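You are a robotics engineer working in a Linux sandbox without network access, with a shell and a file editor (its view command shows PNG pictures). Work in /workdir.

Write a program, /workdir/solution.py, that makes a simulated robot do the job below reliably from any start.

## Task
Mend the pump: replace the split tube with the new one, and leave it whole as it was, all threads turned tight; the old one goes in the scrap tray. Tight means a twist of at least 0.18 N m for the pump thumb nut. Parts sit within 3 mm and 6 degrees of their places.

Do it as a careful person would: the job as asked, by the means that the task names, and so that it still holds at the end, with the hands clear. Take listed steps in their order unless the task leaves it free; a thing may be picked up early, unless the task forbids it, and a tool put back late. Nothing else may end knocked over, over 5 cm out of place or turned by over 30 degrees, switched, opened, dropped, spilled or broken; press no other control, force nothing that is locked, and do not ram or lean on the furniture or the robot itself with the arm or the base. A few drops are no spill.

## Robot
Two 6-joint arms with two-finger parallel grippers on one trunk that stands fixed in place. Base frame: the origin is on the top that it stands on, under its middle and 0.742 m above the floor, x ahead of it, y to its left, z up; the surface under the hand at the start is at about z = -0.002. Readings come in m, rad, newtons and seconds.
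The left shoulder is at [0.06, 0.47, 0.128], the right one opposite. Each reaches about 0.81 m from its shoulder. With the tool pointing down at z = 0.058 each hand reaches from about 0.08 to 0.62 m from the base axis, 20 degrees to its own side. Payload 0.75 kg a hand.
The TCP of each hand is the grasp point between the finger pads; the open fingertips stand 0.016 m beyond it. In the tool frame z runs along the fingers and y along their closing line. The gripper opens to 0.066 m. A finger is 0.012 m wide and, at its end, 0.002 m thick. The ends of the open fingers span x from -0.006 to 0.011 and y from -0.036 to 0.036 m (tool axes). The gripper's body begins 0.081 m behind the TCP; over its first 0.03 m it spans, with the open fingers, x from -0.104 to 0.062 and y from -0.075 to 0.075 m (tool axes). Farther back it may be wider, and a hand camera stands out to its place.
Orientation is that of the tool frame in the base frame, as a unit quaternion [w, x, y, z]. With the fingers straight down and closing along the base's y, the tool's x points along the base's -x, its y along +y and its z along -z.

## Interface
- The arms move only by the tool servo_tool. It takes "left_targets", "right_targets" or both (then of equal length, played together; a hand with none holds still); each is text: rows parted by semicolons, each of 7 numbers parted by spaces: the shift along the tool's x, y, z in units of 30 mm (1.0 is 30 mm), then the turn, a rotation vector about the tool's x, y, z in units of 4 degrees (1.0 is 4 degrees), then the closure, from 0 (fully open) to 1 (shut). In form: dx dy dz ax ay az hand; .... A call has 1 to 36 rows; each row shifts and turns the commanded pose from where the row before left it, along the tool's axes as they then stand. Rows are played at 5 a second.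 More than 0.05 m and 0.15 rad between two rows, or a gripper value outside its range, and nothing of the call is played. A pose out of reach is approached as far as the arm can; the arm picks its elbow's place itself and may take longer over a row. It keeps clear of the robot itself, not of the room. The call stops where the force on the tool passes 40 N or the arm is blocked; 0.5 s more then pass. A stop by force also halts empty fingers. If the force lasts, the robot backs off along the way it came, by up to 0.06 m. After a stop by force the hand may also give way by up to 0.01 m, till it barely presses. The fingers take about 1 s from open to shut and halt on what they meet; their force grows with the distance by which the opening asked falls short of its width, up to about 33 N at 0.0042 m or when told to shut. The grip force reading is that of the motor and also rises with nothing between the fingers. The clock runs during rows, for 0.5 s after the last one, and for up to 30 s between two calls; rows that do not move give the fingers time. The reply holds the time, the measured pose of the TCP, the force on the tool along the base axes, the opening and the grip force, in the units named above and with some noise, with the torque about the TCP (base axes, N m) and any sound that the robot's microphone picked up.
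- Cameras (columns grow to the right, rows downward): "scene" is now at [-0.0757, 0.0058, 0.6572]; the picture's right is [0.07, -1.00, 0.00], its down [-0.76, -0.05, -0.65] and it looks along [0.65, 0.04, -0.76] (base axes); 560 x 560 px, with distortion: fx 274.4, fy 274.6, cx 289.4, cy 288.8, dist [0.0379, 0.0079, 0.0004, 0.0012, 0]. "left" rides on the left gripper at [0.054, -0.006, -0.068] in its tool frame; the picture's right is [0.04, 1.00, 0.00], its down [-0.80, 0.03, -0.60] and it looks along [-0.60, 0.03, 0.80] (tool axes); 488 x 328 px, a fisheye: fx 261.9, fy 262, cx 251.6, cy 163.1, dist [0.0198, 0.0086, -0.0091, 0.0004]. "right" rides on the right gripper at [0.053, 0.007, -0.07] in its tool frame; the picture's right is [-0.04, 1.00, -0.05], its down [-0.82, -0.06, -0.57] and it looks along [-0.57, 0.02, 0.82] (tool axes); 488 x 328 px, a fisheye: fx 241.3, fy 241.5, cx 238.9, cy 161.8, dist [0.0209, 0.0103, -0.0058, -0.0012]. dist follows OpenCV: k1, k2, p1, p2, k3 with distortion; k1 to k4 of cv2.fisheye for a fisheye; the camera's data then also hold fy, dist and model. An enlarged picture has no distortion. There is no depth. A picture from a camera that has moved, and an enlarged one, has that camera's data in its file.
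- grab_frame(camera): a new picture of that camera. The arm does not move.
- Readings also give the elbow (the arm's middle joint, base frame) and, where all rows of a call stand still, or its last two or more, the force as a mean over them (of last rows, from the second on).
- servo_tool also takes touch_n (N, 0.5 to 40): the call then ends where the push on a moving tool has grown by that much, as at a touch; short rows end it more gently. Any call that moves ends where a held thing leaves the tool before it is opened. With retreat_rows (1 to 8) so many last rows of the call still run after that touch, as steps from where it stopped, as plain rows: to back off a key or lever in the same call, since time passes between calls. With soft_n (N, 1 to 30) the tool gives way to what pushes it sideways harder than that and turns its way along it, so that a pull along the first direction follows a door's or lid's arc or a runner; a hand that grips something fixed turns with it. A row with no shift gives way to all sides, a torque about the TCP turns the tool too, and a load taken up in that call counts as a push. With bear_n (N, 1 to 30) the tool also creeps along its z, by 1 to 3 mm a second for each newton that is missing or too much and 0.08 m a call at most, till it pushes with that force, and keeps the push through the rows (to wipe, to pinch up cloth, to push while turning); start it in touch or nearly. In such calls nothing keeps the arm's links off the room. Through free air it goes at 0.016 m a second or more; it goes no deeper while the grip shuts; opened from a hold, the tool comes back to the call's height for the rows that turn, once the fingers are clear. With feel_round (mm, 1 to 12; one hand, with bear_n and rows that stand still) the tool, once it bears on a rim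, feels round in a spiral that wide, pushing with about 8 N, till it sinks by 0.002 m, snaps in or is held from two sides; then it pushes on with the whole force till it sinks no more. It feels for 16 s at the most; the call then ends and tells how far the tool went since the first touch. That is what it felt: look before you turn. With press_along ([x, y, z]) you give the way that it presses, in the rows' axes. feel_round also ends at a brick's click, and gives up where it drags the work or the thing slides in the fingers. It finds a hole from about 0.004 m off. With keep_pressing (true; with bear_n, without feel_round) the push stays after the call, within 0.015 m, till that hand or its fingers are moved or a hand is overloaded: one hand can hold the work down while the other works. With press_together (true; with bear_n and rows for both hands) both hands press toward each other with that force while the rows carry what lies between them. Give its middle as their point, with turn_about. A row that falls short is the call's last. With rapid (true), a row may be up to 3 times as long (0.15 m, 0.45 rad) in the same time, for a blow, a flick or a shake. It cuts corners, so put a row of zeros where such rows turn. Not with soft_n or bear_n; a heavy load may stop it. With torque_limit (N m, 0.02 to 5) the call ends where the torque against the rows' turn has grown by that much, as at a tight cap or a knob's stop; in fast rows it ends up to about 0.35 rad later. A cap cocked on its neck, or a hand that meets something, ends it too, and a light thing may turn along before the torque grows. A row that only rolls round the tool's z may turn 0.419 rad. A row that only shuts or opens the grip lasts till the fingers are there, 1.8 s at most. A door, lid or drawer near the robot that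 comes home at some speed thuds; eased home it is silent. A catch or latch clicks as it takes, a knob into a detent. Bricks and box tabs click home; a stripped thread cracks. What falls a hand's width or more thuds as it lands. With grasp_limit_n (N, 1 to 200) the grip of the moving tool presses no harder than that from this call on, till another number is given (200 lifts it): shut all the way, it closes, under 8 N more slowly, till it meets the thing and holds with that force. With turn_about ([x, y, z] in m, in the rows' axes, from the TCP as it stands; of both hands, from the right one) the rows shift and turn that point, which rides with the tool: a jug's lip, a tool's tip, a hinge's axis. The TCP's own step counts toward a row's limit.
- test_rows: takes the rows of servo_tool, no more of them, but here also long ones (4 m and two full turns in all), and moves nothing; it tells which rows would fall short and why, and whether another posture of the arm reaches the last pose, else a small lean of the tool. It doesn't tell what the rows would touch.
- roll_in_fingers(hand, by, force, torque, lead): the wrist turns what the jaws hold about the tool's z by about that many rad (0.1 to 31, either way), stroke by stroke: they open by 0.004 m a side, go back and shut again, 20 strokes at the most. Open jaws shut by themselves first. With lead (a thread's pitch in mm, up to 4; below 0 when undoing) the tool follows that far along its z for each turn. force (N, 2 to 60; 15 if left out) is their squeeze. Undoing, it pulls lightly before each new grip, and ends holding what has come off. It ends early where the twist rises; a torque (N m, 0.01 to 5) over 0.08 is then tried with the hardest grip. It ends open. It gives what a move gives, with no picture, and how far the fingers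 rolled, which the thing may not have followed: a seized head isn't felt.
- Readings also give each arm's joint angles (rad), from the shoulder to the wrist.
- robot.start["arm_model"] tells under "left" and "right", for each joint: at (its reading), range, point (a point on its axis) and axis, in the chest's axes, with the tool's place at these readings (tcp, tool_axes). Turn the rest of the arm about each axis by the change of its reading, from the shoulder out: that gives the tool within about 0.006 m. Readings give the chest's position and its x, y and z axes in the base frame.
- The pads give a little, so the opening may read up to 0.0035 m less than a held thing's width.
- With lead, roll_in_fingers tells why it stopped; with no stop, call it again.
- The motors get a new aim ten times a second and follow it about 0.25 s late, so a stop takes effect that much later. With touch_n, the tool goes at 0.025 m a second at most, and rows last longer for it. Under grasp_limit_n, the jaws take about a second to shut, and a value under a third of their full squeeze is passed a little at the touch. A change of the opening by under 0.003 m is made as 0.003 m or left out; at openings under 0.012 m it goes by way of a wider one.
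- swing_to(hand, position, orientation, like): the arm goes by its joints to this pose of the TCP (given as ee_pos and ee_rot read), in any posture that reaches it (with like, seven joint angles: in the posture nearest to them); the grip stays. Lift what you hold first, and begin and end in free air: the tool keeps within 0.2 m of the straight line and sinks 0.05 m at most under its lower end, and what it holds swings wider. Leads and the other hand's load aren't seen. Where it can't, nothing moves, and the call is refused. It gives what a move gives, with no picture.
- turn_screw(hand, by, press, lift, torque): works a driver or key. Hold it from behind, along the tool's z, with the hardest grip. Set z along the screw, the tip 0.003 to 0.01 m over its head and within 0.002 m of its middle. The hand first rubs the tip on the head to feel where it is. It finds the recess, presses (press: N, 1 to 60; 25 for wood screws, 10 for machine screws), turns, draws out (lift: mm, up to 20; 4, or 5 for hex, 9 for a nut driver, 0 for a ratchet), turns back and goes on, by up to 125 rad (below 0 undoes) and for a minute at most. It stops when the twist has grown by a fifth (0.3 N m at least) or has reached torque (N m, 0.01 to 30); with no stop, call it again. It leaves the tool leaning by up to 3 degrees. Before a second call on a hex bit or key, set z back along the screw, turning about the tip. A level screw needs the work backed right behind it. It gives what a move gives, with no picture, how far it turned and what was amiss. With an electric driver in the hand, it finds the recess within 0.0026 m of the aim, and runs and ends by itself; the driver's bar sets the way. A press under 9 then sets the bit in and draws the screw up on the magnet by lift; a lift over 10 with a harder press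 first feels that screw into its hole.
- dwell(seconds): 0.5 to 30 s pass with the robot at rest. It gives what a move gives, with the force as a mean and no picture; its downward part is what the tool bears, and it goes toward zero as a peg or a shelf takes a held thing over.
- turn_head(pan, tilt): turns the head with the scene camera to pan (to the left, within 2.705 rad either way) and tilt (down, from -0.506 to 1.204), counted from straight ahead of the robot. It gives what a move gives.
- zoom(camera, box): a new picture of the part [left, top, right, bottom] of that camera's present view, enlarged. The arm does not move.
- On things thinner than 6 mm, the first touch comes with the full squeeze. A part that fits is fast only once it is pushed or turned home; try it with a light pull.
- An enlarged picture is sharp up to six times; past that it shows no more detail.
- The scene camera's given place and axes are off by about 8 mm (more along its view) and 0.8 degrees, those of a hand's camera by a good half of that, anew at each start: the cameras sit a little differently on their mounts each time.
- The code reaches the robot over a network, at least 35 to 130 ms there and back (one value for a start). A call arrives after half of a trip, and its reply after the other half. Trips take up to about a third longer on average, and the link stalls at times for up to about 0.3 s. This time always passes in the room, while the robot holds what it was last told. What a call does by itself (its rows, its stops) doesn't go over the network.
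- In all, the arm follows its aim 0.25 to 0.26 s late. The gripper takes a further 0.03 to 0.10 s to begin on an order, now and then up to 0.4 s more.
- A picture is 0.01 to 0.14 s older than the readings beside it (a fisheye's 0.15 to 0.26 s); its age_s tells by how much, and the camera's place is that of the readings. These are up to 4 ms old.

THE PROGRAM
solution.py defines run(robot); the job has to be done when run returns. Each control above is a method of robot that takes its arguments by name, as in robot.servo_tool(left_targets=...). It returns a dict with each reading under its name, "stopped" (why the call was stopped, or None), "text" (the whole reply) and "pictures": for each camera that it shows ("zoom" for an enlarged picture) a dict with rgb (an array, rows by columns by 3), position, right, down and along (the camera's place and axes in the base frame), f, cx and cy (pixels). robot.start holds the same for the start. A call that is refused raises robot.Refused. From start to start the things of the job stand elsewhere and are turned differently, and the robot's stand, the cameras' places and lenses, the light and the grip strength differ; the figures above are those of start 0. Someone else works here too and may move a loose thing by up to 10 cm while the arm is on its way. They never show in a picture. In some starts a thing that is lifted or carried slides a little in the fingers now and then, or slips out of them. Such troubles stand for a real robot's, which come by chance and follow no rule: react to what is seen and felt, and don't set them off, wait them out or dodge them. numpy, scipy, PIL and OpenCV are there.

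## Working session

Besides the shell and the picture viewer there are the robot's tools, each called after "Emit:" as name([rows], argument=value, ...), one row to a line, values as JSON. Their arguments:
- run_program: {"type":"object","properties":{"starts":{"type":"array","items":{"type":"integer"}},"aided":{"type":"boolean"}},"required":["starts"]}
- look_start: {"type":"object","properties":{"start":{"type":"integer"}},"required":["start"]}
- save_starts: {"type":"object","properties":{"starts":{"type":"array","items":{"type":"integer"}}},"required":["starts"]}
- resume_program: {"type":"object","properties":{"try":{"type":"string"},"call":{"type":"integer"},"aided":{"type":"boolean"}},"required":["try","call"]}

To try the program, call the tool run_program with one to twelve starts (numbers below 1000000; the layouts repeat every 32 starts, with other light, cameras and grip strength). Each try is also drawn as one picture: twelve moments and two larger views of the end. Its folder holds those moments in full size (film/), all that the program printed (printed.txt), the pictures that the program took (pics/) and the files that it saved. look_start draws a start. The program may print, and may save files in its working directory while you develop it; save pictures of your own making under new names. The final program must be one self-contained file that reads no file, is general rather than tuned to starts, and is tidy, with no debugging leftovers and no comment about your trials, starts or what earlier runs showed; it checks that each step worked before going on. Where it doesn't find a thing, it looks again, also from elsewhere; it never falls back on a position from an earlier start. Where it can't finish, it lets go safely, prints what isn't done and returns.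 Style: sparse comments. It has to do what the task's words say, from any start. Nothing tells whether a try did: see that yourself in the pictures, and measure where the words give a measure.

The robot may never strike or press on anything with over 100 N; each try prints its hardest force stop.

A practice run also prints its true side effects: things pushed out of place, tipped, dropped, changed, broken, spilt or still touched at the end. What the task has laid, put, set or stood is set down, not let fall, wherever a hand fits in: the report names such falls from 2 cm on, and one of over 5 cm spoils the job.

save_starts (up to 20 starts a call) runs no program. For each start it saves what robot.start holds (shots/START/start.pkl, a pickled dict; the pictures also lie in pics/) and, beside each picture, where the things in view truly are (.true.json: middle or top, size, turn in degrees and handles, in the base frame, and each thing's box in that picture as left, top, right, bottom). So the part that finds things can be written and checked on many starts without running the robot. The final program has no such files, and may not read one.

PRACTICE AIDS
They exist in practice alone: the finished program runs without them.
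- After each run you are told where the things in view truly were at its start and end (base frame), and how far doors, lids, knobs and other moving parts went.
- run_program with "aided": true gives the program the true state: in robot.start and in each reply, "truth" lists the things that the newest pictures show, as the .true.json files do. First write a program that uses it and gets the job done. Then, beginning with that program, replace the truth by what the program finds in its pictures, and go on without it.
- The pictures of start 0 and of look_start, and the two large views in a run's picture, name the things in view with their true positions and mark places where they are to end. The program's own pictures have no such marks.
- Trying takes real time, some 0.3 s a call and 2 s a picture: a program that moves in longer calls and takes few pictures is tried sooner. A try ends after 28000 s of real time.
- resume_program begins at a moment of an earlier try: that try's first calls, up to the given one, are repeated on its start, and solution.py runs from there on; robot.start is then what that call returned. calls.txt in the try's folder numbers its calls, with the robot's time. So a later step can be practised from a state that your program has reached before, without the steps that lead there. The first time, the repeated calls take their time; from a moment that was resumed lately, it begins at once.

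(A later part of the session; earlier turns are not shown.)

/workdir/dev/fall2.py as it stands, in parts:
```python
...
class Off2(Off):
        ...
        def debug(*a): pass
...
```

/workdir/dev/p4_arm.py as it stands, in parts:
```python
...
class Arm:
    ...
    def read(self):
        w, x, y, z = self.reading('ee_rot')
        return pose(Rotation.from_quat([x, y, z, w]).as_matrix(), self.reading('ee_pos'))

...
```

Emit:
run_program(starts=[1021,1040,1029,173,198,42,199,77,47,136], aided=true)

```text
start 1021: the program ran to its end; ended at 1053 s after 769 calls; force stops 0; side effects: none; picture: runs/048_start1021/film.png
truly, at the start (base frame, m): pump rotor middle [0.201, -0.043, 0.069], turned -77.0 degrees; new tube middle [0.214, 0.155, 0.024], turned -14.0 degrees; pump cover middle [0.197, -0.044, 0.089], turned -77.0 degrees; pump thumb nut middle [0.185, 0.006, 0.091], turned -154.0 degrees; pump thumb nut middle [0.209, -0.095, 0.091], turned 6.0 degrees; split tube middle [0.181, -0.048, 0.075], turned -77.0 degrees; scrap tray top [0.248, -0.289, 0.013], turned 98.0 degrees; detergent pump leaflet middle [0.493, -0.1, 0.131], turned -76.0 degrees; scrap tray middle [0.248, -0.289, 0.022], turned 98.0 degrees; detergent pump middle [0.197, -0.044, 0.054], turned -77.0 degrees; detergent pump board middle [0.215, -0.04, 0.009], turned -77.0 degrees
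truly, at the end (base frame, m): pump rotor middle [0.202, -0.044, 0.069], turned -78.0 degrees; new tube middle [0.181, -0.049, 0.075], turned -77.0 degrees; pump cover middle [0.057, -0.181, 0.008], turned -76.0 degrees; pump thumb nut middle [0.173, 0.056, 0.016], turned -32.0 degrees; pump thumb nut middle [0.222, -0.152, 0.016], turned -166.0 degrees; split tube middle [0.252, -0.288, 0.028], turned -172.0 degrees; scrap tray top [0.248, -0.289, 0.013], turned 98.0 degrees; scrap tray middle [0.248, -0.289, 0.022], turned 98.0 degrees; detergent pump leaflet middle [0.493, -0.1, 0.131], turned -76.0 degrees; detergent pump middle [0.198, -0.045, 0.054], turned -77.0 degrees; detergent pump board middle [0.215, -0.041, 0.009], turned -77.0 degrees
[769 1053s] ALL DONE
[769 1053s] real time 1614 cpu 66

start 1040: the program ran to its end; ended at 1968 s after 1524 calls; force stops 1, the hardest at 41 N; side effects: none; picture: runs/048_start1040/film.png
truly, at the start (base frame, m): pump rotor middle [0.177, -0.004, 0.071], turned -80.0 degrees; new tube middle [0.197, 0.193, 0.025], turned 57.0 degrees; pump cover middle [0.172, -0.005, 0.091], turned -80.0 degrees; pump thumb nut middle [0.163, 0.047, 0.093], turned -80.0 degrees; pump thumb nut middle [0.181, -0.058, 0.093], turned -80.0 degrees; split tube middle [0.156, -0.008, 0.078], turned -80.0 degrees; scrap tray top [0.226, -0.266, 0.014], turned 102.0 degrees; detergent pump leaflet middle [0.46, -0.04, 0.131], turned -78.0 degrees; detergent pump middle [0.172, -0.005, 0.056], turned -80.0 degrees; detergent pump board middle [0.191, -0.002, 0.01], turned -80.0 degrees; scrap tray middle [0.226, -0.266, 0.023], turned 102.0 degrees
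truly, at the end (base frame, m): pump rotor middle [0.168, 0.03, 0.071], turned -96.0 degrees; new tube middle [0.148, 0.027, 0.078], turned -82.0 degrees; pump cover middle [0.034, -0.178, 0.009], turned -79.0 degrees; pump thumb nut middle [0.123, 0.142, 0.017], turned 10.0 degrees; pump thumb nut middle [0.186, -0.083, 0.017], turned 99.0 degrees; split tube middle [0.214, -0.222, 0.029], turned -80.0 degrees; scrap tray top [0.212, -0.232, 0.014], turned 100.0 degrees; scrap tray middle [0.212, -0.232, 0.023], turned 100.0 degrees; detergent pump middle [0.164, 0.031, 0.056], turned -82.0 degrees; detergent pump leaflet middle [0.46, -0.04, 0.131], turned -78.0 degrees; detergent pump board middle [0.183, 0.034, 0.01], turned -82.0 degrees
[1524 1968s] ALL DONE
[1524 1968s] real time 3194 cpu 224

start 1029: the program ran to its end; ended at 1138 s after 800 calls; force stops 0; side effects: none; picture: runs/048_start1029/film.png
truly, at the start (base frame, m): pump rotor middle [0.329, -0.031, 0.064], turned -81.0 degrees; new tube middle [0.28, 0.175, 0.019], turned 22.0 degrees; pump cover middle [0.325, -0.032, 0.084], turned -81.0 degrees; pump thumb nut middle [0.316, 0.02, 0.086], turned 43.0 degrees; pump thumb nut middle [0.334, -0.083, 0.087], turned 62.0 degrees; split tube middle [0.308, -0.034, 0.071], turned -81.0 degrees; scrap tray top [0.378, -0.26, 0.008], turned -163.0 degrees; detergent pump middle [0.325, -0.031, 0.049], turned -81.0 degrees; scrap tray middle [0.378, -0.26, 0.017], turned -163.0 degrees; detergent pump board middle [0.343, -0.028, 0.004], turned -81.0 degrees; detergent pump leaflet middle [0.59, 0.075, 0.126], turned -80.0 degrees
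truly, at the end (base frame, m): pump rotor middle [0.33, -0.03, 0.064], turned -80.0 degrees; new tube middle [0.31, -0.033, 0.071], turned -81.0 degrees; pump cover middle [0.174, -0.102, 0.003], turned -79.0 degrees; pump thumb nut middle [0.233, 0.074, 0.011], turned 175.0 degrees; pump thumb nut middle [0.308, -0.147, 0.011], turned -169.0 degrees; split tube middle [0.381, -0.258, 0.023], turned -163.0 degrees; scrap tray top [0.379, -0.26, 0.008], turned -163.0 degrees; scrap tray middle [0.379, -0.26, 0.017], turned -163.0 degrees; detergent pump middle [0.326, -0.031, 0.049], turned -81.0 degrees; detergent pump board middle [0.344, -0.029, 0.004], turned -81.0 degrees; detergent pump leaflet middle [0.59, 0.075, 0.126], turned -80.0 degrees
[800 1138s] ALL DONE
[800 1138s] real time 1736 cpu 83

start 173: the program ran to its end; ended at 651 s after 411 calls; force stops 0; side effects: pump tube is still touched; picture: runs/048_start173/film.png
truly, at the start (base frame, m): pump rotor middle [0.327, 0.041, 0.069], turned -87.0 degrees; new tube middle [0.416, 0.202, 0.021], turned 2.0 degrees; pump cover middle [0.322, 0.041, 0.09], turned -87.0 degrees; pump thumb nut middle [0.319, 0.096, 0.092], turned -87.0 degrees; pump thumb nut middle [0.325, -0.015, 0.092], turned -87.0 degrees; split tube middle [0.304, 0.04, 0.076], turned -87.0 degrees; scrap tray top [0.324, -0.222, 0.01], turned 88.0 degrees; detergent pump middle [0.322, 0.041, 0.053], turned -87.0 degrees; scrap tray middle [0.324, -0.222, 0.018], turned 88.0 degrees; detergent pump board middle [0.342, 0.042, 0.006], turned -87.0 degrees; detergent pump leaflet middle [0.606, 0.022, 0.126], turned -83.0 degrees
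truly, at the end (base frame, m): pump rotor middle [0.326, 0.041, 0.069], turned -87.0 degrees; new tube middle [0.295, 0.062, 0.144], turned -86.0 degrees; pump cover middle [0.14, 0.115, 0.004], turned -87.0 degrees; pump thumb nut middle [0.302, 0.159, 0.013], turned -57.0 degrees; pump thumb nut middle [0.332, -0.074, 0.013], turned 34.0 degrees; split tube middle [0.327, -0.217, 0.025], turned -92.0 degrees; scrap tray top [0.324, -0.222, 0.01], turned 88.0 degrees; detergent pump middle [0.322, 0.041, 0.053], turned -87.0 degrees; detergent pump board middle [0.342, 0.041, 0.006], turned -87.0 degrees; scrap tray middle [0.324, -0.222, 0.018], turned 88.0 degrees; detergent pump leaflet middle [0.606, 0.022, 0.126], turned -83.0 degrees
[411 651s] GAVE UP
[411 651s] real time 985 cpu 45

start 198: the program ran to its end; ended at 998 s after 741 calls; force stops 0; side effects: none; picture: runs/048_start198/film.png
truly, at the start (base frame, m): pump rotor middle [0.222, -0.003, 0.07], turned -85.0 degrees; new tube middle [0.201, 0.223, 0.025], turned -61.0 degrees; pump cover middle [0.217, -0.003, 0.09], turned -85.0 degrees; pump thumb nut middle [0.213, 0.049, 0.092], turned -85.0 degrees; pump thumb nut middle [0.222, -0.056, 0.092], turned -85.0 degrees; split tube middle [0.201, -0.005, 0.077], turned -85.0 degrees; scrap tray top [0.248, -0.248, 0.013], turned 95.0 degrees; scrap tray middle [0.248, -0.248, 0.022], turned 95.0 degrees; detergent pump middle [0.218, -0.003, 0.055], turned -85.0 degrees; detergent pump leaflet middle [0.512, -0.057, 0.131], turned -86.0 degrees; detergent pump board middle [0.237, -0.002, 0.009], turned -85.0 degrees
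truly, at the end (base frame, m): pump rotor middle [0.223, -0.004, 0.07], turned -84.0 degrees; new tube middle [0.202, -0.007, 0.077], turned -85.0 degrees; pump cover middle [0.063, -0.177, 0.008], turned -84.0 degrees; pump thumb nut middle [0.212, 0.117, 0.017], turned -10.0 degrees; pump thumb nut middle [0.212, -0.118, 0.017], turned 21.0 degrees; split tube middle [0.253, -0.244, 0.029], turned -85.0 degrees; scrap tray top [0.249, -0.248, 0.013], turned 95.0 degrees; scrap tray middle [0.249, -0.248, 0.022], turned 95.0 degrees; detergent pump middle [0.219, -0.005, 0.055], turned -85.0 degrees; detergent pump leaflet middle [0.512, -0.057, 0.131], turned -86.0 degrees; detergent pump board middle [0.237, -0.002, 0.009], turned -85.0 degrees
[741 998s] ALL DONE
[741 998s] real time 1552 cpu 80

start 42: the program ran to its end; ended at 868 s after 623 calls; force stops 0; side effects: none; picture: runs/048_start42/film.png
truly, at the start (base frame, m): pump rotor middle [0.296, -0.089, 0.066], turned -99.0 degrees; new tube middle [0.359, 0.061, 0.022], turned 164.0 degrees; pump cover middle [0.292, -0.088, 0.086], turned -99.0 degrees; pump thumb nut middle [0.301, -0.037, 0.088], turned -99.0 degrees; pump thumb nut middle [0.284, -0.14, 0.088], turned -99.0 degrees; split tube middle [0.276, -0.086, 0.073], turned -99.0 degrees; scrap tray top [0.268, -0.317, 0.011], turned 75.0 degrees; detergent pump middle [0.292, -0.088, 0.051], turned -99.0 degrees; scrap tray middle [0.268, -0.317, 0.019], turned 75.0 degrees; detergent pump board middle [0.31, -0.091, 0.007], turned -99.0 degrees; detergent pump leaflet middle [0.581, -0.057, 0.128], turned -100.0 degrees
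truly, at the end (base frame, m): pump rotor middle [0.296, -0.089, 0.066], turned -101.0 degrees; new tube middle [0.276, -0.085, 0.073], turned -99.0 degrees; pump cover middle [0.061, -0.176, 0.005], turned -98.0 degrees; pump thumb nut middle [0.314, -0.202, 0.014], turned 66.0 degrees; pump thumb nut middle [0.15, -0.146, 0.002], turned 82.0 degrees; split tube middle [0.277, -0.317, 0.026], turned -105.0 degrees; scrap tray top [0.269, -0.317, 0.011], turned 75.0 degrees; scrap tray middle [0.269, -0.317, 0.019], turned 75.0 degrees; detergent pump middle [0.292, -0.088, 0.051], turned -99.0 degrees; detergent pump board middle [0.311, -0.092, 0.007], turned -99.0 degrees; detergent pump leaflet middle [0.581, -0.057, 0.128], turned -100.0 degrees
[623 868s] ALL DONE
[623 868s] real time 1325 cpu 53

start 199: the program ran to its end; ended at 954 s after 678 calls; force stops 0; side effects: none; picture: runs/048_start199/film.png
truly, at the start (base frame, m): pump rotor middle [0.288, 0.008, 0.067], turned -80.0 degrees; new tube middle [0.345, 0.236, 0.02], turned -12.0 degrees; pump cover middle [0.283, 0.007, 0.088], turned -80.0 degrees; pump thumb nut middle [0.274, 0.061, 0.091], turned -74.0 degrees; pump thumb nut middle [0.293, -0.048, 0.09], turned -80.0 degrees; split tube middle [0.266, 0.004, 0.074], turned -80.0 degrees; scrap tray top [0.362, -0.226, 0.008], turned 86.0 degrees; detergent pump middle [0.283, 0.007, 0.051], turned -80.0 degrees; scrap tray middle [0.362, -0.226, 0.016], turned 86.0 degrees; detergent pump board middle [0.303, 0.01, 0.004], turned -80.0 degrees; detergent pump leaflet middle [0.576, 0.051, 0.124], turned -80.0 degrees
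truly, at the end (base frame, m): pump rotor middle [0.288, 0.007, 0.067], turned -80.0 degrees; new tube middle [0.265, 0.002, 0.074], turned -80.0 degrees; pump cover middle [0.132, -0.132, 0.002], turned -79.0 degrees; pump thumb nut middle [0.281, 0.135, 0.011], turned 56.0 degrees; pump thumb nut middle [0.34, -0.103, 0.011], turned -65.0 degrees; split tube middle [0.367, -0.224, 0.024], turned -95.0 degrees; scrap tray top [0.363, -0.227, 0.008], turned 86.0 degrees; scrap tray middle [0.363, -0.227, 0.016], turned 86.0 degrees; detergent pump middle [0.283, 0.006, 0.051], turned -80.0 degrees; detergent pump board middle [0.303, 0.01, 0.004], turned -80.0 degrees; detergent pump leaflet middle [0.576, 0.051, 0.124], turned -80.0 degrees
[678 954s] ALL DONE
[678 954s] real time 1442 cpu 66

start 77: the program ran to its end; ended at 1206 s after 833 calls; force stops 0; side effects: none; picture: runs/048_start77/film.png
truly, at the start (base frame, m): pump rotor middle [0.327, 0.041, 0.069], turned -87.0 degrees; new tube middle [0.416, 0.202, 0.021], turned 2.0 degrees; pump cover middle [0.322, 0.041, 0.09], turned -87.0 degrees; pump thumb nut middle [0.319, 0.096, 0.092], turned -87.0 degrees; pump thumb nut middle [0.325, -0.015, 0.092], turned -87.0 degrees; split tube middle [0.304, 0.04, 0.076], turned -87.0 degrees; scrap tray top [0.324, -0.222, 0.01], turned 88.0 degrees; scrap tray middle [0.324, -0.222, 0.018], turned 88.0 degrees; detergent pump middle [0.322, 0.041, 0.053], turned -87.0 degrees; detergent pump board middle [0.342, 0.042, 0.006], turned -87.0 degrees; detergent pump leaflet middle [0.606, 0.022, 0.126], turned -83.0 degrees
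truly, at the end (base frame, m): pump rotor middle [0.327, 0.039, 0.069], turned -94.0 degrees; new tube middle [0.306, 0.038, 0.076], turned -87.0 degrees; pump cover middle [0.141, 0.114, 0.004], turned -86.0 degrees; pump thumb nut middle [0.273, 0.159, 0.013], turned -12.0 degrees; pump thumb nut middle [0.314, -0.092, 0.013], turned 19.0 degrees; split tube middle [0.328, -0.219, 0.025], turned -92.0 degrees; scrap tray top [0.325, -0.223, 0.01], turned 88.0 degrees; scrap tray middle [0.325, -0.223, 0.018], turned 88.0 degrees; detergent pump middle [0.323, 0.039, 0.053], turned -87.0 degrees; detergent pump board middle [0.342, 0.041, 0.006], turned -87.0 degrees
[833 1206s] ALL DONE
[833 1206s] real time 1826 cpu 77

start 47: the program ran to its end; ended at 990 s after 721 calls; force stops 0; side effects: none; picture: runs/048_start47/film.png
truly, at the start (base frame, m): pump rotor middle [0.212, -0.032, 0.072], turned -78.0 degrees; new tube middle [0.234, 0.188, 0.026], turned -140.0 degrees; pump cover middle [0.208, -0.033, 0.093], turned -78.0 degrees; pump thumb nut middle [0.197, 0.02, 0.095], turned 73.0 degrees; pump thumb nut middle [0.219, -0.085, 0.095], turned -78.0 degrees; split tube middle [0.191, -0.036, 0.079], turned -78.0 degrees; scrap tray top [0.281, -0.282, 0.015], turned 113.0 degrees; scrap tray middle [0.281, -0.282, 0.023], turned 113.0 degrees; detergent pump leaflet middle [0.491, -0.056, 0.132], turned -81.0 degrees; detergent pump middle [0.208, -0.033, 0.057], turned -78.0 degrees; detergent pump board middle [0.227, -0.029, 0.011], turned -78.0 degrees
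truly, at the end (base frame, m): pump rotor middle [0.212, -0.032, 0.072], turned -78.0 degrees; new tube middle [0.192, -0.037, 0.079], turned -78.0 degrees; pump cover middle [0.067, -0.179, 0.009], turned -77.0 degrees; pump thumb nut middle [0.197, 0.091, 0.018], turned 177.0 degrees; pump thumb nut middle [0.26, -0.146, 0.018], turned 58.0 degrees; split tube middle [0.285, -0.28, 0.03], turned -157.0 degrees; scrap tray top [0.282, -0.282, 0.015], turned 113.0 degrees; scrap tray middle [0.282, -0.282, 0.023], turned 113.0 degrees; detergent pump middle [0.208, -0.033, 0.057], turned -78.0 degrees; detergent pump board middle [0.227, -0.029, 0.011], turned -78.0 degrees; detergent pump leaflet middle [0.491, -0.056, 0.132], turned -81.0 degrees
[721 990s] ALL DONE
[721 990s] real time 1529 cpu 90

start 136: the program ran to its end; ended at 1164 s after 814 calls; force stops 0; side effects: none; picture: runs/048_start136/film.png
truly, at the start (base frame, m): pump rotor middle [0.252, -0.014, 0.071], turned -76.0 degrees; new tube middle [0.215, 0.101, 0.024], turned 115.0 degrees; pump cover middle [0.248, -0.016, 0.092], turned -76.0 degrees; pump thumb nut middle [0.235, 0.038, 0.095], turned 78.0 degrees; pump thumb nut middle [0.261, -0.069, 0.096], turned 140.0 degrees; split tube middle [0.231, -0.02, 0.078], turned -76.0 degrees; scrap tray top [0.32, -0.274, 0.012], turned 99.0 degrees; detergent pump middle [0.248, -0.015, 0.055], turned -76.0 degrees; scrap tray middle [0.32, -0.274, 0.021], turned 99.0 degrees; detergent pump board middle [0.267, -0.011, 0.008], turned -76.0 degrees; detergent pump leaflet middle [0.54, -0.026, 0.129], turned -76.0 degrees
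truly, at the end (base frame, m): pump rotor middle [0.253, -0.017, 0.071], turned -69.0 degrees; new tube middle [0.233, -0.024, 0.078], turned -76.0 degrees; pump cover middle [0.102, -0.163, 0.007], turned -75.0 degrees; pump thumb nut middle [0.175, 0.173, 0.016], turned 164.0 degrees; pump thumb nut middle [0.25, -0.152, 0.016], turned -60.0 degrees; split tube middle [0.326, -0.275, 0.028], turned -171.0 degrees; scrap tray top [0.322, -0.277, 0.012], turned 99.0 degrees; scrap tray middle [0.322, -0.277, 0.021], turned 99.0 degrees; detergent pump middle [0.249, -0.019, 0.055], turned -76.0 degrees; detergent pump board middle [0.268, -0.014, 0.008], turned -76.0 degrees; detergent pump leaflet middle [0.54, -0.026, 0.129], turned -76.0 degrees
[813 1164s] ALL DONE
[813 1164s] real time 1798 cpu 86
```

```bash
cd /workdir && cat > /tmp/st.py <<'E'
import sys,glob,re,collections,numpy as np
A=collections.defaultdict(list)
for f in sorted(glob.glob(f'runs/{sys.argv[1]}_*/debug.txt')):
    out=''
    for blk in open(f).read().split('VARIANT ')[1:]:
        v=blk[0]; s=''
        for l in blk.splitlines():
            if 'aligned new' in l: s+='|'
            if 'inserted new' in l:
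                x=np.array(l.split('[')[2].split(']')[0].split(),float); s+='t' if np.hypot(x[3],x[4])>5 else 'H' if x[2]<1.85 else 'i' if x[2]<14 else 'r'
            if 'Setback' in l: s+='!'
        out+=f' {v}{s}'; A[v].append(s)
    print(f.split('/')[1],out)
for v,L in A.items(): print(v,len(L),{c:round(sum(s.count(c) for s in L)/len(L),2) for c in '|rit!'})
E
python3 /tmp/st.py 048; grep Setback runs/048*/debug.txt | cut -c1-170; grep -n -m1 -B8 -A14 Setback runs/048_start173/debug.txt | cut -c1-170
```

```text
048_start1021  C|riH A|iH B|iiH C|rrriiH A|iiiii|rH B|rrriH B|iiH C|H
048_start1029  C|rrriiH A|H B|riiiH C|rriH A!|rrrri|riiiH|rriiH B|H B|H C|iH
048_start1040  C|t|rt|iiiH A|ttttt|riiii|iiiii!|iiiiH B|t|H C|H A|riiii|riiii|iiiii|iiiii|riiii|iiii!|iiH B!!|H B|riiH C|iH
048_start136  A|riH B|rt|iiH C|iiH A|iH B|H C|iiiH B|t!|rrrriiii C|riH
048_start173  A!|rrrrr|rrttt!!!!! B C A B C B C!!
048_start198  B!|iiH C|iH A|H B|riiH C|iH A|ttttH B!|iiH C|riiH
048_start199  B|rH C|iiH A|rH B|rH C|riH A|iiH B|iH C|H
048_start42  C|rH A|riiiH B|rrH C|riiH A|iH B|H B|rH C|H
048_start47  A|rrrri|iH B!|riiH C|iH A|riiH B|riH C|iH B|iH C|riH
048_start77  B|iH C|H A|H B|riH C|H A|rrtii|rrrtt|rtttt|riH B|iH C|rriiH
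C 30 {'|': 0.97, 'r': 0.6, 'i': 1.03, 't': 0.07, '!': 0.07}
A 20 {'|': 1.8, 'r': 1.7, 'i': 3.4, 't': 0.95, '!': 0.45}
B 30 {'|': 1.0, 'r': 0.63, 'i': 1.0, 't': 0.1, '!': 0.2}
runs/048_start1029/debug.txt:Setback: the right arm stopped: stopped in row 6 (right hand): the held thing left the tool; the commanded pose is now the measured one.
runs/048_start1040/debug.txt:Setback: the new tube is not where it was.
runs/048_start1040/debug.txt:Setback: the left arm stopped: stopped in row 1 (left hand): the force on the tool passed its limit at 41 N (the readings are from after the 
runs/048_start1040/debug.txt:Setback: the new tube cannot get there in this grasp.
runs/048_start1040/debug.txt:Setback: the left arm stopped: stopped in row 8 (left hand): the held thing left the tool; the commanded pose is now the measured one.
runs/048_start136/debug.txt:Setback: servo_tool was refused: row 4 steps farther than a row can; nothing moved.
runs/048_start173/debug.txt:Setback: the new tube is not where it was.
runs/048_start173/debug.txt:Setback: the left arm stopped: out of reach.
runs/048_start173/debug.txt:Setback: the left arm stopped: out of reach.
runs/048_start173/debug.txt:Setback: the left arm stopped: out of reach.
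runs/048_start173/debug.txt:Setback: the left arm stopped: out of reach.
runs/048_start173/debug.txt:Setback: the left arm stopped: out of reach.
runs/048_start173/debug.txt:Setback: the left arm stopped: out of reach.
runs/048_start173/debug.txt:Setback: the left arm stopped: out of reach.
runs/048_start198/debug.txt:Setback: the new tube is not where it was.
runs/048_start198/debug.txt:Setback: the new tube cannot get there in this grasp.
runs/048_start47/debug.txt:Setback: the left arm stopped: stopped in row 4 (left hand): the held thing left the tool; the commanded pose is now the measured one.
296-[270 460s] lower 0.203 lag 9.849 xy [ 296.4 -213.9] F [-1.6, 0.0, 15.0]
297-[270 460s] touched split tube [3.3 4.8 1.3]
298-[275 465s] fit 128 right 0.89 cam [-0.  -0.   1.1  0.1 -0.5  0. ] split tube 0.89 [ 0.2 -0.1 -0.  -0.1 -0.  -0.4]
299-[275 465s] CHECKPOINT s4
300-[275 465s] VARIANT A
301-[275 465s] plan new tube left cost 0.552 grasp 0 to [325.2  41.4  64.8]
302-[278 470s] fit 129 left 0.01 cam [ 0.  -0.  -0.1 -0.  -0.   0. ] new tube 0.01 [-0.5  0.3  0.   0.  -0.  -0.3]
303-[278 470s] fit 130 left 0.05 cam [0.  0.  0.4 0.  0.  0. ] new tube 0.05 [-23.9 -26.8  -0.   -0.    0.    3.6]
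304:Setback: the new tube is not where it was.
305-[278 470s] CHECKPOINT trouble278
306-[281 475s] fit 131 scene 0.80 cam [ 0.   0.  -0.1  0.   0.   0. ] pump 0.80 [-0.1  0.3  0.   0.   0.  -0. ]
307-[282 475s] fit 132 scene 0.85 cam [ 0.3 -0.3  0.3  0.2 -0.  -0.1] scrap tray 0.85 [-1.9 -2.1  0.   0.   0.   0.4]
308-[283 475s] fit 133 scene 0.99 cam [-0.2  0.2 -0.7 -0.2 -0.1  0.1] cover 0.99 [1.2 1.4 0.  0.  0.  0. ]
309-[284 475s] fit 134 scene 0.94 cam [-0.3 -0.2  0.5 -0.  -0.1 -0. ] left nut 0.94 [ 2.1 -0.5  0.   0.   0.  -0.3]
310-[285 475s] fit 135 scene 0.89 cam [-0.3  0.1  0.5  0.1 -0.1  0. ] right nut 0.89 [-2.  -0.7  0.   0.   0.   1.2]
311-[286 475s] changes [array([376.2, 223.9]), array([ 321.4, -219. ]), array([418.4, 201.4])]
312-[287 475s] search new tube False [376.2 223.9  12.1] [(0.77, 2, 0), (0.55, -8, 0), (0.52, 12, 0), (0.41, -18, 0), (0.4, 22, 0)]
313-[288 475s] fit 136 scene 0.93 cam [0.  0.  2.9 0.  0.  0. ] new tube 0.93 [ 2.7  0.4  0.   0.   0.  -1.8]
314-[290 478s] fit 137 left 0.84 cam [0. 0. 0. 0. 0. 0.] new tube 0.84 [ 1.2  1.1 -0.7  0.2 -0.3  0. ]
315-[290 478s] ERR pump [1.8 0.3 6.2] yaw 0
316-[290 478s] ERR scrap tray [4.5 4.5 6.3] yaw 180
317-[290 478s] ERR cover [ 5.9 -2.6  2. ] yaw 0
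318-[290 478s] ERR left nut [ 6.7 -1.   2.4] yaw 106
```

```bash
cd /workdir && grep -E '(aligned|inserted) new tube|Setback|VARIANT' runs/048_start1040/debug.txt | sed 's/new tube//; s/  */ /g; s/inserted/i/; s/aligned/AL/; s/ [0-9]*s\]/]/' | cut -c1-110 | head -110
```

```text
[242] VARIANT C
[268] AL [ 0.2 -0.8 22.2 1.1 -0.6 -0.1]
[284] i [ 4. -0.5 14. 3.4 -11.8 0.5] lead [ -7.1 18.5 16.4 16.6 -24.8 -9.8] [[0.172, -0.005]]
[302] AL [-0.5 -0.7 24.3 -0.6 -0.7 -0.2]
[310] i [-1.6 -0.6 18.3 -0.8 0.1 -0. ] lead [-3.1 9.3 -0.6 12.9 1. -3.5] [[0.172, -0.005]]
[321] i [-1.8 0.2 9.9 -0.3 12.2 -0.1] lead [-1.1 6.6 30. 11.7 -9.4 -3. ] [[0.172, -0.005]]
[341] AL [ 0.2 -1.3 22.2 -0. 0.1 0.2]
[354] i [-0.6 -1.4 9.4 -0. 0.4 0.2] lead [ 1.4 5.5 11.5 17.2 -3.4 -9.5] [[0.172, -0.006]]
[360] i [-0.3 -1.1 8.8 -0.4 -0.1 -0. ] lead [-2.8 15.8 12.4 10. -9.3 -8. ] [[0.172, -0.006]]
[366] i [-0.1 -0.9 8.7 -0.5 -0.1 -0.3] lead [ -8.5 16.6 13.1 7.6 -13.3 -6.4] [[0.172, -0.006]]
[375] i [ 0.2 0.7 0.1 0.2 0. -0.7] lead [-13. 12. 21.3 9.8 -28.8 -12.1] [[0.173, -0.006]]
[383] VARIANT A
[400] AL [-0.2 -1. 22. 0.6 -0.8 0.1]
[413] i [-1.6 -1.5 13.7 -0.8 8.4 -0.2] lead [-5.8 16.1 17. 15.2 -4.2 -6.1] [[0.172, -0.005]]
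[419] i [-4. -0.5 9.9 -0.1 13.6 0. ] lead [-7.6 12.6 17.2 15. 10. -9.5] [[0.172, -0.005]]
[424] i [-5.7 -0.1 12.4 1.7 13.1 -0.5] lead [-11. 10.2 22. 14.4 10. -8.5] [[0.173, -0.005]]
[429] i [-6. -0.1 14.1 1.4 10.5 -1.1] lead [-16.9 12. 23.5 22. 8.3 -14.5] [[0.173, -0.005]]
[434] i [-6.1 -0.1 14.3 1.4 10. -1.5] lead [-21.7 15. 17.1 23.8 16.1 -17. ] [[0.173, -0.005]]
[458] AL [-0.8 -1.3 24.2 1.1 -1.8 0.3]
[466] i [-0.3 -1. 20.1 1.3 -1.5 0.1] lead [ -1.9 -3.1 -2.1 251. 6.4 -246.9] [[0.173, -0.005]]
[473] i [ 0.7 -3.8 9.7 0.7 -0. 0.3] lead [ -6.7 -5.1 10.9 221.2 -3.9 -217. ] [[0.173, -0.005]]
[478] i [ 2.4 -3.4 9. 0.5 -0.2 -0.1] lead [ -13.6 8.9 19.3 127.3 -6.2 -126.5] [[0.173, -0.005]]
[483] i [ 3. -2.6 8.5 0.4 -0.2 -0.6] lead [-14.7 13.4 24.8 80.9 -5.8 -77.7] [[0.173, -0.006]]
[488] i [ 2. -1.1 8.1 -0.2 -0.1 0. ] lead [ -16.3 14.4 25.6 177.2 -9.8 -182.3] [[0.173, -0.006]]
[512] AL [ 1. -1.9 25.7 1.4 0.9 0.1]
[528] i [ 0.9 -2.1 10.3 1.4 0.1 -0.1] lead [ -2.9 10.3 16.7 85.9 8.9 -78.3] [[0.174, 0.0]]
[533] i [ 2. -2.1 8.6 -0.1 -0. -0.1] lead [ -8.6 11. 17.6 119.6 10.6 -116.2] [[0.174, -0.001]]
[538] i [ 2.4 -2. 7.9 -0.6 -0.1 -0.2] lead [ -11.8 13.8 20.5 141.2 12. -145. ] [[0.175, -0.001]]
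[543] i [ 2.6 -1.7 7.8 -0.7 -0.2 -0.5] lead [ -13.4 13.7 20.4 176.9 22. -176.5] [[0.175, -0.001]]
[548] i [ 2.8 -1.2 7.1 -1.3 -0.2 -0.4] lead [ -14.2 14.1 23. 202.1 24. -206.8] [[0.175, -0.001]]
Setback: the is not where it was.
[652] AL [ 0.2 -1. 24.2 -0.1 0.1 -0. ]
[665] i [ 0.6 -1.5 9.7 -0.2 0.9 0.1] lead [-0.9 -6.6 19.3 13.2 -2.7 -9.6] [[0.175, 0.012]]
[670] i [ 1.2 -1.2 10.3 -0.1 -2.1 -0. ] lead [ -4. 11. 28.7 10.3 -11.7 -7. ] [[0.175, 0.012]]
[675] i [ 1.2 -1.2 10.3 -0.1 -1.4 -0.3] lead [ -7.6 14.5 32.3 7.9 -14.3 -7.3] [[0.175, 0.011]]
[680] i [ 1.1 -1.1 10.6 0.2 -0.8 -0.3] lead [-11.7 18.5 30. 8. -9.3 -9.6] [[0.175, 0.011]]
[686] i [-0.2 0.9 1.1 1.3 0.1 -0.1] lead [-12.9 7. 23.8 9.2 -4.2 -7.5] [[0.175, 0.011]]
[694] VARIANT B
[706] AL [-0.1 -0.6 22.3 -0.2 -0.4 0.2]
[725] i [-3.2 -0.7 10. -0.1 12.6 0.6] lead [ 1.3 8.1 31.5 16.2 -5. -11.2] [[0.173, 0.015]]
[744] AL [ 0. 0.2 25. 0.6 -0.1 -0. ]
[760] i [-0.4 -0.6 0.6 0.3 -0.1 -0. ] lead [ -1.1 -5.2 16.5 18.2 -6.6 -11.7] [[0.173, 0.014]]
[768] VARIANT C
[783] AL [ 0.3 -1.2 24.1 0.6 0.2 -0.1]
[800] i [-0.3 -0.2 1. 0.7 -0.1 -0.2] lead [ 0.3 -8.3 18.8 23.4 1.1 -13.4] [[0.173, 0.014]]
[805] VARIANT A
[854] AL [-0.4 -1.4 21.7 -0. -0.3 0.1]
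[863] i [ 0.7 -1.2 17. 0.1 -0.2 0.1] lead [ 0.7 -12.6 -2.4 17.7 22.6 -7.4] [[0.173, 0.015]]
[874] i [ 1. -3.1 9.6 0. -0.1 -0.2] lead [ -4.1 9.3 30.2 18. -13.3 -8.3] [[0.174, 0.014]]
[879] i [ 1. -3.1 9.7 0.1 0.1 -0.2] lead [ -7.3 12.6 37.4 10.7 -21. -8. ] [[0.174, 0.014]]
[884] i [ 1. -2.9 10.1 0.5 0.2 -0.2] lead [-13.2 15.5 39.4 9.2 -22.8 -9.2] [[0.174, 0.014]]
[889] i [ 1.2 -2.3 10.3 0.9 0.2 -0.2] lead [-17.3 17.5 37.4 5.7 -18.9 -10.5] [[0.174, 0.014]]
[912] AL [-1.9 -1. 23.3 -0.5 -0.1 -0.1]
[922] i [ 0.8 -0.9 15.6 -0.6 0.2 0.1] lead [ 5.3 -17. 4.4 15.1 22.1 0.6] [[0.172, 0.018]]
[932] i [-0.9 -2.3 8.3 -0.6 -0.1 0.3] lead [ 2.9 14.2 23.9 13.4 -3.4 -1.8] [[0.172, 0.018]]
[937] i [-0.8 -2.1 8.4 -0.3 -0.1 0.2] lead [-1.4 16.6 26.5 10.7 -8.8 -3.1] [[0.172, 0.017]]
[942] i [-0.7 -1.9 8.7 -0.1 -0.2 0.2] lead [-5.8 21.8 20.3 7.5 -5.8 -4.3] [[0.172, 0.017]]
[947] i [ 1. -2. 9.5 0.2 -0.1 -1.8] lead [ -9.4 16.8 21.4 4.3 -10. -5. ] [[0.172, 0.017]]
[966] AL [-0.1 -1.5 22.2 -0.5 0. 0.3]
[980] i [ 0.9 -2. 8.9 -0.8 0.1 0.5] lead [ 6.7 -3.8 7. 14.6 10.7 3.3] [[0.169, 0.022]]
[986] i [ 1. -1.9 8.9 -0.6 0.1 0.5] lead [ 3.1 16.8 19.6 12.1 -4.7 0.1] [[0.169, 0.022]]
[991] i [ 1.2 -1.7 9.3 -0.2 0.1 0.2] lead [-0.8 18.3 19.8 9.2 -2.4 -1.2] [[0.17, 0.021]]
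[996] i [ 1.1 -1.7 9.8 0.2 0.2 -0.4] lead [-5. 17.6 19.7 6.7 0.1 -2.2] [[0.17, 0.021]]
[1001] i [ 1.1 -1.6 10. 0.5 0.2 -0.4] lead [-8.8 14.2 24.3 4.8 -5.6 -1.7] [[0.17, 0.021]]
[1020] AL [ 0.2 -0.6 22.5 -0.5 0. 0.1]
[1033] i [-0.9 -1.5 8.7 -0.7 0.4 0.3] lead [ 6.5 -11.1 8. 13. 12.3 0.3] [[0.167, 0.026]]
[1038] i [-0.8 -1.3 8.6 -0.7 0.1 0.2] lead [ 3.7 11.9 18.1 10.8 -4.4 2. ] [[0.167, 0.026]]
[1043] i [-0.5 -1.2 8.4 -0.2 -0.3 0.2] lead [-0.6 18.8 18.2 9.8 -7.6 -2.7] [[0.167, 0.026]]
[1048] i [-0.6 -1.1 9.2 -0. -0.3 0.2] lead [-3.8 18.5 18.3 7. -9.5 -2.8] [[0.168, 0.025]]
[1053] i [-0.5 -0.9 9.5 0.2 -0.1 -0. ] lead [-6.1 20.2 13.6 2.7 -4.3 -3.9] [[0.168, 0.025]]
[1071] AL [-0.8 -1.5 22.4 -0.6 -1.2 0. ]
[1080] i [-1.9 -2. 18.8 -0.7 -0.6 -0.1] lead [ 5.8 -6.1 -16. 15.1 33.5 2.8] [[0.165, 0.03]]
[1091] i [ 1.1 -4.7 9.9 0.2 1.8 0. ] lead [ 1.5 17.9 13. 10.8 10.3 3.9] [[0.165, 0.029]]
[1096] i [-0.3 -3.8 9.3 0.5 -0.1 0.1] lead [-8.1 16.1 12.5 9. 13.8 1.6] [[0.165, 0.029]]
[1101] i [-0.3 -3.6 9.3 0.5 -0. 0. ] lead [-14.2 16. 14.3 6.1 8.6 -1.3] [[0.166, 0.029]]
[1106] i [-0.3 -3.7 9.4 0.5 -0.1 0.1] lead [-18.8 17.3 13.9 0.2 7.1 -2.5] [[0.166, 0.029]]
[1128] AL [ 0.8 -1.2 22.1 -0.1 -1.4 -0.1]
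[1141] i [-0.7 -1.1 8.9 -0.7 -1.1 0.5] lead [ 8.3 -5.2 -11.5 16.6 36.8 2.1] [[0.163, 0.032]]
[1148] i [-0.4 -1.1 8.2 -1. -0.2 0.1] lead [ 6.6 19.2 9.5 11.6 5.5 2.6] [[0.163, 0.031]]
[1153] i [-0.5 -0.9 8.3 -0.8 -0. 0.2] lead [ 1.8 19.8 9.4 13.3 4. -4.7] [[0.163, 0.031]]
[1158] i [-0.4 -1. 8.7 -0.5 -0.1 0. ] lead [-1.1 20.5 7.9 9.7 4.5 -6.6] [[0.163, 0.031]]
Setback: the left arm stopped: stopped in row 1 (left hand): the force on the tool passed its limit at 41 N (t
[1333] AL [ 0.2 -1.2 22.7 -0. -1.4 -0.1]
[1343] i [ 0.9 -1.3 9.4 0.3 -0.7 -0.2] lead [ 3.2 12.9 16.9 -2.4 -7.9 3.9] [[0.163, 0.031]]
[1348] i [ 0.6 -0.3 8.9 -0.1 -0.8 -0.4] lead [ 0.2 10. 28.2 0.5 -20.1 3.3] [[0.163, 0.031]]
[1355] i [-0.1 -0. 0. 0.2 -0.1 0.2] lead [ -0.8 12.1 25.1 -1.6 -21.1 1.1] [[0.163, 0.031]]
[1363] VARIANT B
Setback: the cannot get there in this grasp.
Setback: the left arm stopped: stopped in row 8 (left hand): the held thing left the tool; the commanded pose 
[1408] AL [ 0.5 -0.7 23.2 -0.5 -0. -0.1]
[1425] i [ 0.6 -0.3 0.1 -0.2 0.8 -0.2] lead [ 4. 7.3 20.6 1.3 -20.5 3.1] [[0.163, 0.031]]
[1430] VARIANT B
[1443] AL [ 0.1 -0.8 22.5 -0.3 -0.2 -0.1]
[1453] i [ 0.9 -1.1 18.4 -0.3 -0. 0. ] lead [ 2.4 14.1 -0.2 2.2 2.3 -2.5] [[0.163, 0.031]]
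[1462] i [ 0.9 -0.9 9.2 -0.4 0.1 -0.2] lead [ 3. 14.3 8.8 1.5 -8. 0.6] [[0.163, 0.031]]
[1467] i [ 0.6 -0.4 9. -0.4 0.1 -0.5] lead [ -2.6 12.6 17.2 0.1 -20.6 -0.7] [[0.163, 0.031]]
[1475] i [-0.7 0.9 0. 0. -0. -0.1] lead [ -2.6 16.9 18.3 -1.6 -25.4 0.6] [[0.164, 0.031]]
[1483] VARIANT C
[1495] AL [-0.1 -0.7 23.7 -0.4 -0.4 -0.2]
[1509] i [ 0.9 -1. 9.1 -0.5 0. -0.1] lead [ 4.9 12.4 11.2 0.2 -14.8 0. ] [[0.164, 0.032]]
[1517] i [ 1. 0.8 -0.2 0.2 -0. -0.3] lead [ -0.6 5.6 20.4 -0.4 -21.9 -0.3] [[0.164, 0.031]]
```

```bash
cd /workdir && grep -E '(aligned|inserted) new tube|Setback|VARIANT|plan new|REPLY|STOPPED' runs/048_start173/debug.txt | sed 's/new tube//; s/  */ /g; s/inserted/i/; s/aligned/AL/; s/ [0-9]*s\]/]/' | cut -c1-260 | tail -n +3| head -32; echo; grep -B7 -A1 'Setback' runs/048_start136/debug.txt | cut -c1-170; for s in 47 1029 198; do echo $s; grep -B6 -m1 'Setback' runs/048_start$s/debug.txt | cut -c1-150; done; grep -B7 'Setback: the new tube is not' runs/048_start1040/debug.txt | cut -c1-170;  grep -B6 'Setback.*force' runs/048_start1040/debug.txt | cut -c1-170
```

```text
Setback: the is not where it was.
[290] plan left cost 0.484 grasp 0 to [325.5 41.4 64.8]
[319] AL [ 0. -1.2 24.4 -0.6 0.5 0. ]
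[329] i [ 1.8 -0.8 19.8 -0.8 0.5 0.1] lead [ 2.5 -1.5 21.9 2.8 -9. -8.5] [[0.322, 0.041]]
[334] i [ 3.1 -1.1 19.7 -0.4 0.4 -0. ] lead [-0. 8.2 30.1 3. -8.8 -8.3] [[0.322, 0.041]]
[339] i [ 1.7 -1.5 19.1 -0.4 -0.4 -0.2] lead [ -0. 10.4 30.4 2.3 -10.2 -5.4] [[0.322, 0.041]]
[344] i [ 1.8 -1.3 18.2 -0.3 -1.5 -0.1] lead [-1.2 10.6 30. 2.3 -9.3 -6.1] [[0.322, 0.041]]
[349] i [ 0.7 -1.4 17.2 -0.4 -2.6 -0. ] lead [ -1.7 11.3 28.7 3.9 -11.7 -5.1] [[0.322, 0.041]]
[369] AL [-0.6 -0.8 23.6 -0.9 0.3 -0. ]
[377] i [ 1.6 -1. 19. -1.1 0.2 -0. ] lead [ 2.3 -2.4 31.3 1.7 -18.2 -7.4] [[0.322, 0.041]]
[382] i [ 2.2 -0.8 17.9 -0.5 -1.6 -0.2] lead [ 0.5 7.8 33.9 2.9 -14.6 -7.5] [[0.322, 0.04]]
[389] i [ 2.3 -0.7 12.6 -0.7 -9.2 0.2] lead [ 0.9 11.6 44.2 4.3 -34.5 -6.8] [[0.322, 0.04]]
[394] i [ 3.8 -0.2 10. 0.1 -12.9 -0.1] lead [ 1.3 4.7 45. 1.6 -40.9 -0.6] [[0.322, 0.04]]
[399] i [ 3.7 0.1 9.9 0.3 -13.5 0.1] lead [ -0.7 3.1 59.4 7.7 -48.9 2.6] [[0.322, 0.04]]
[405] REPLY servo_tool {'left hand out of reach, approached as far as the arm can': 'row 1 (row 1: joint 5 at its end (1 is at the shoulder); short by 0.004 m and 0.052 rad)'}
Setback: the left arm stopped: out of reach.
[406] REPLY servo_tool {'left hand out of reach, approached as far as the arm can': 'row 1 (row 1: joint 5 at its end (1 is at the shoulder); short by 0.01 m and 0.0 rad)'}
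Setback: the left arm stopped: out of reach.
[407] REPLY servo_tool {'left hand out of reach, approached as far as the arm can': 'row 1 (row 1: joint 5 at its end (1 is at the shoulder); short by 0.02 m and 0.0 rad)'}
Setback: the left arm stopped: out of reach.
[408] REPLY servo_tool {'left hand out of reach, approached as far as the arm can': 'row 1 (row 1: joint 5 at its end (1 is at the shoulder); short by 0.015 m and 0.0 rad)'}
Setback: the left arm stopped: out of reach.
[409] REPLY servo_tool {'left hand out of reach, approached as far as the arm can': 'row 1 (row 1: joint 5 at its end (1 is at the shoulder); short by 0.012 m and 0.0 rad)'}
Setback: the left arm stopped: out of reach.
[409] VARIANT B
[409] VARIANT C
[409] VARIANT A
[409] VARIANT B
[409] VARIANT C
[409] VARIANT B
[409] VARIANT C
[410] REPLY servo_tool {'left hand out of reach, approached as far as the arm can': 'row 1 (row 1: joint 5 at its end (1 is at the shoulder); short by 0.008 m and 0.0 rad)'}

[633 932s] fit 365 left 0.75 cam [ 0.4 -0.7  1.   0.3  0.  -0.1] pump 0.82 [-0.2 -0.1  0.   0.   0.   0. ] new tube 0.68 [-0.1 -0.  -0.1 -0.  -0.2  0.1]
[633 932s] fit 366 left 0.41 cam [ 0.4 -0.7  0.9  0.3  0.  -0.1] pump 0.71 [-0.2 -0.1  0.   0.   0.   0. ] new tube 0.13 [-0.3  0.2  0.1  0.5  0.7  0.6]
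[633 932s] fit 367 left 0.78 cam [ 0.5 -0.7  0.7  0.3 -0.  -0.1] pump 0.84 [-0.2 -0.1  0.   0.   0.   0. ] new tube 0.73 [-1.5 -0.1 -0.3  0.5  2.3  0. ]
[633 932s] fit 368 left 0.72 cam [ 0.4 -0.7  1.   0.3  0.  -0.1] pump 0.82 [-0.2 -0.1  0.   0.   0.   0. ] new tube 0.64 [ 1.1 -0.1  0.4 -0.1 -2.7 -0.2]
[633 932s] fit 369 left 0.38 cam [ 0.5 -0.5  0.5  0.2 -0.  -0.1] pump 0.73 [-0.2 -0.1  0.   0.   0.   0.1] new tube 0.15 [-0.5  0.2 -0.2 -0.9  0.7  1.6]
[633 932s] settle [ 0.3 -0.8 -4.9 12.6  5.9  0.5] [ -4.8 -25.6  90.2   8.7 -32.3  -6. ]
[634 936s] settle [ 2.4 -6.5 -6.3 10.5  4.6  1.1] [ -10.6  199.5 -330.5   12.6  217.7  -10.9]
Setback: servo_tool was refused: row 4 steps farther than a row can; nothing moved.
[634 936s] CHECKPOINT trouble634
47
[355 546s] HOME A
[358 549s] fit 176 left 0.80 cam [-0.1 -0.1 -0.5  0.1  0.1 -0. ] pump 0.81 [-0.  0.  0.  0.  0.  0.] new tube 0.79 [ 0.3 -0.1 -0.   0.1  0.4 -0.1]
[358 549s] fit 177 left 0.80 cam [-0.1 -0.1 -0.5  0.1  0.1 -0. ] pump 0.81 [-0.  0.  0.  0.  0.  0.] new tube 0.78 [ 0.3 -0.1 -0.   0.1  0.3 -0.1]
[360 552s] VARIANT B
[361 554s] STOPPED servo_tool stopped in row 4 (left hand): the held thing left the tool; the commanded pose is now the measured one
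[361 554s] REPLY servo_tool {'stopped in row 4 (left hand)': 'the held thing left the tool; the commanded pose is now the measured one'}
Setback: the left arm stopped: stopped in row 4 (left hand): the held thing left the tool; the commanded pose is now the measured one.
1029
[511 784s] settle [-0.7  1.1 -1.3  0.2 -0.1 -0.3] [ 1.8  2.1  5.6  9.1 -6.9 -0.3]
[512 786s] settle [ 0.3  1.3  0.8  0.2 -0.4 -0.1] [ 2.5  1.3  1.5  5.7 -5.5 -0.5]
[513 788s] settle [ 0.3  0.4  1.   0.  -0.4  0.2] [ 2.1  0.1  1.8  5.5 -4.  -4.8]
[514 789s] took new tube 0.005 31.900 [-0.1  0.5  1.   0.1 -0.3  0.2]
[516 792s] STOPPED servo_tool stopped in row 6 (right hand): the held thing left the tool; the commanded pose is now the measured one
[516 792s] REPLY servo_tool {'stopped in row 6 (right hand)': 'the held thing left the tool; the commanded pose is now the measured one'}
Setback: the right arm stopped: stopped in row 6 (right hand): the held thing left the tool; the commanded pose is now the measured one.
198
[259 437s] fit 136 right 0.83 cam [-0.1 -0.   0.7  0.2 -0.5  0. ] split tube 0.83 [-0.2  0.7 -0.  -0.1 -0.  -0.4]
[259 437s] CHECKPOINT s4
[259 437s] VARIANT B
[259 437s] plan new tube left cost 0.407 grasp 0 to [223.   -3.3  65.4]
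[262 443s] fit 137 left 0.01 cam [-0.1  0.1 -0.1  0.   0.   0. ] new tube 0.01 [ 1.3  0.1  0.   0.  -0.  -0.2]
[262 443s] fit 138 left 0.11 cam [ 0.   0.  -0.1  0.   0.   0. ] new tube 0.11 [-20.6  20.1   0.    0.    0.    3.9]
Setback: the new tube is not where it was.
[553 807s] fit 306 left 0.29 cam [0.  0.  0.4 0.  0.  0. ] pump 0.29 [-0.   3.3  0.   0.   0.  -0.5]
[553 807s] fit 307 left 0.26 cam [ 0.1 -0.1  1.  -0.  -0.1 -0. ] pump 0.11 [-0.  -0.   0.   0.   0.   0.1] new tube 0.34 [-0.2 -0.5 -0.6  0.8 -0.7 -0.3]
[553 807s] fit 308 left 0.34 cam [ 0.2 -0.3  1.5 -0.  -0.2 -0. ] pump 0.12 [-0.1 -0.   0.   0.   0.   0. ] new tube 0.46 [-0.6 -0.4 -0.6  1.5 -2.4  0.4]
[553 807s] fit 309 left 0.50 cam [ 0.1  0.   1.  -0.1 -0.2 -0. ] pump 0.17 [-0. -0.  0.  0.  0.  0.] new tube 0.71 [-0.4 -0.1  0.5  0.7  2.8 -0. ]
[553 807s] fit 310 left 0.50 cam [ 0.1  0.1  1.1 -0.1 -0.2 -0. ] pump 0.17 [ 0.  -0.   0.   0.   0.   0.1] new tube 0.71 [-1.  -0.1 -0.   0.7 -2.1 -0.3]
[553 807s] fit 311 left 0.20 cam [ 0.3 -0.9  1.5 -0.  -0.1 -0. ] pump 0.14 [-0.3 -0.   0.   0.   0.  -0.1] new tube 0.24 [-0.6 -0.  -0.7  0.7 -0.8  0. ]
[553 807s] fit 312 left 0.16 cam [ 0.4 -1.   1.2 -0.  -0.   0. ] pump 0.12 [-0.3 -0.1  0.   0.   0.  -0.2] new tube 0.18 [ 0.1 -0.   0.6  0.5 -1.3 -0.3]
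Setback: the new tube is not where it was.
[1157 1582s] lower -0.040 lag 11.929 xy [116.1  22.4] F [-3.3, 18.1, 31.9]
[1158 1582s] fit 643 left 0.65 cam [-0.1  0.6  0.7 -0.1 -0.  -0. ] pump 0.48 [0.2 0.  0.  0.  0.  0.1] new tube 0.81 [ 0.1 -0.  -0.  -0.1  0.8  0.1]
[1158 1582s] fit 644 left 0.65 cam [-0.1  0.6  0.7 -0.  -0.  -0. ] pump 0.47 [0.2 0.  0.  0.  0.  0.1] new tube 0.80 [ 0.1 -0.  -0.  -0.1  0.8  0.1]
[1158 1582s] inserted new tube [-0.4 -1.   8.7 -0.5 -0.1  0. ] lead [-1.1 20.5  7.9  9.7  4.5 -6.6] [[0.163, 0.031]]
[1159 1583s] STOPPED servo_tool stopped in row 1 (left hand): the force on the tool passed its limit at 41 N (the readings are from after the stop); the commanded pose is
[1159 1583s] REPLY servo_tool {'stops so far': '1, the hardest at 41 N', 'stopped in row 1 (left hand)': 'the force on the tool passed its limit at 41 N (the readings are
Setback: the left arm stopped: stopped in row 1 (left hand): the force on the tool passed its limit at 41 N (the readings are from after the stop); the commanded pose is 
```

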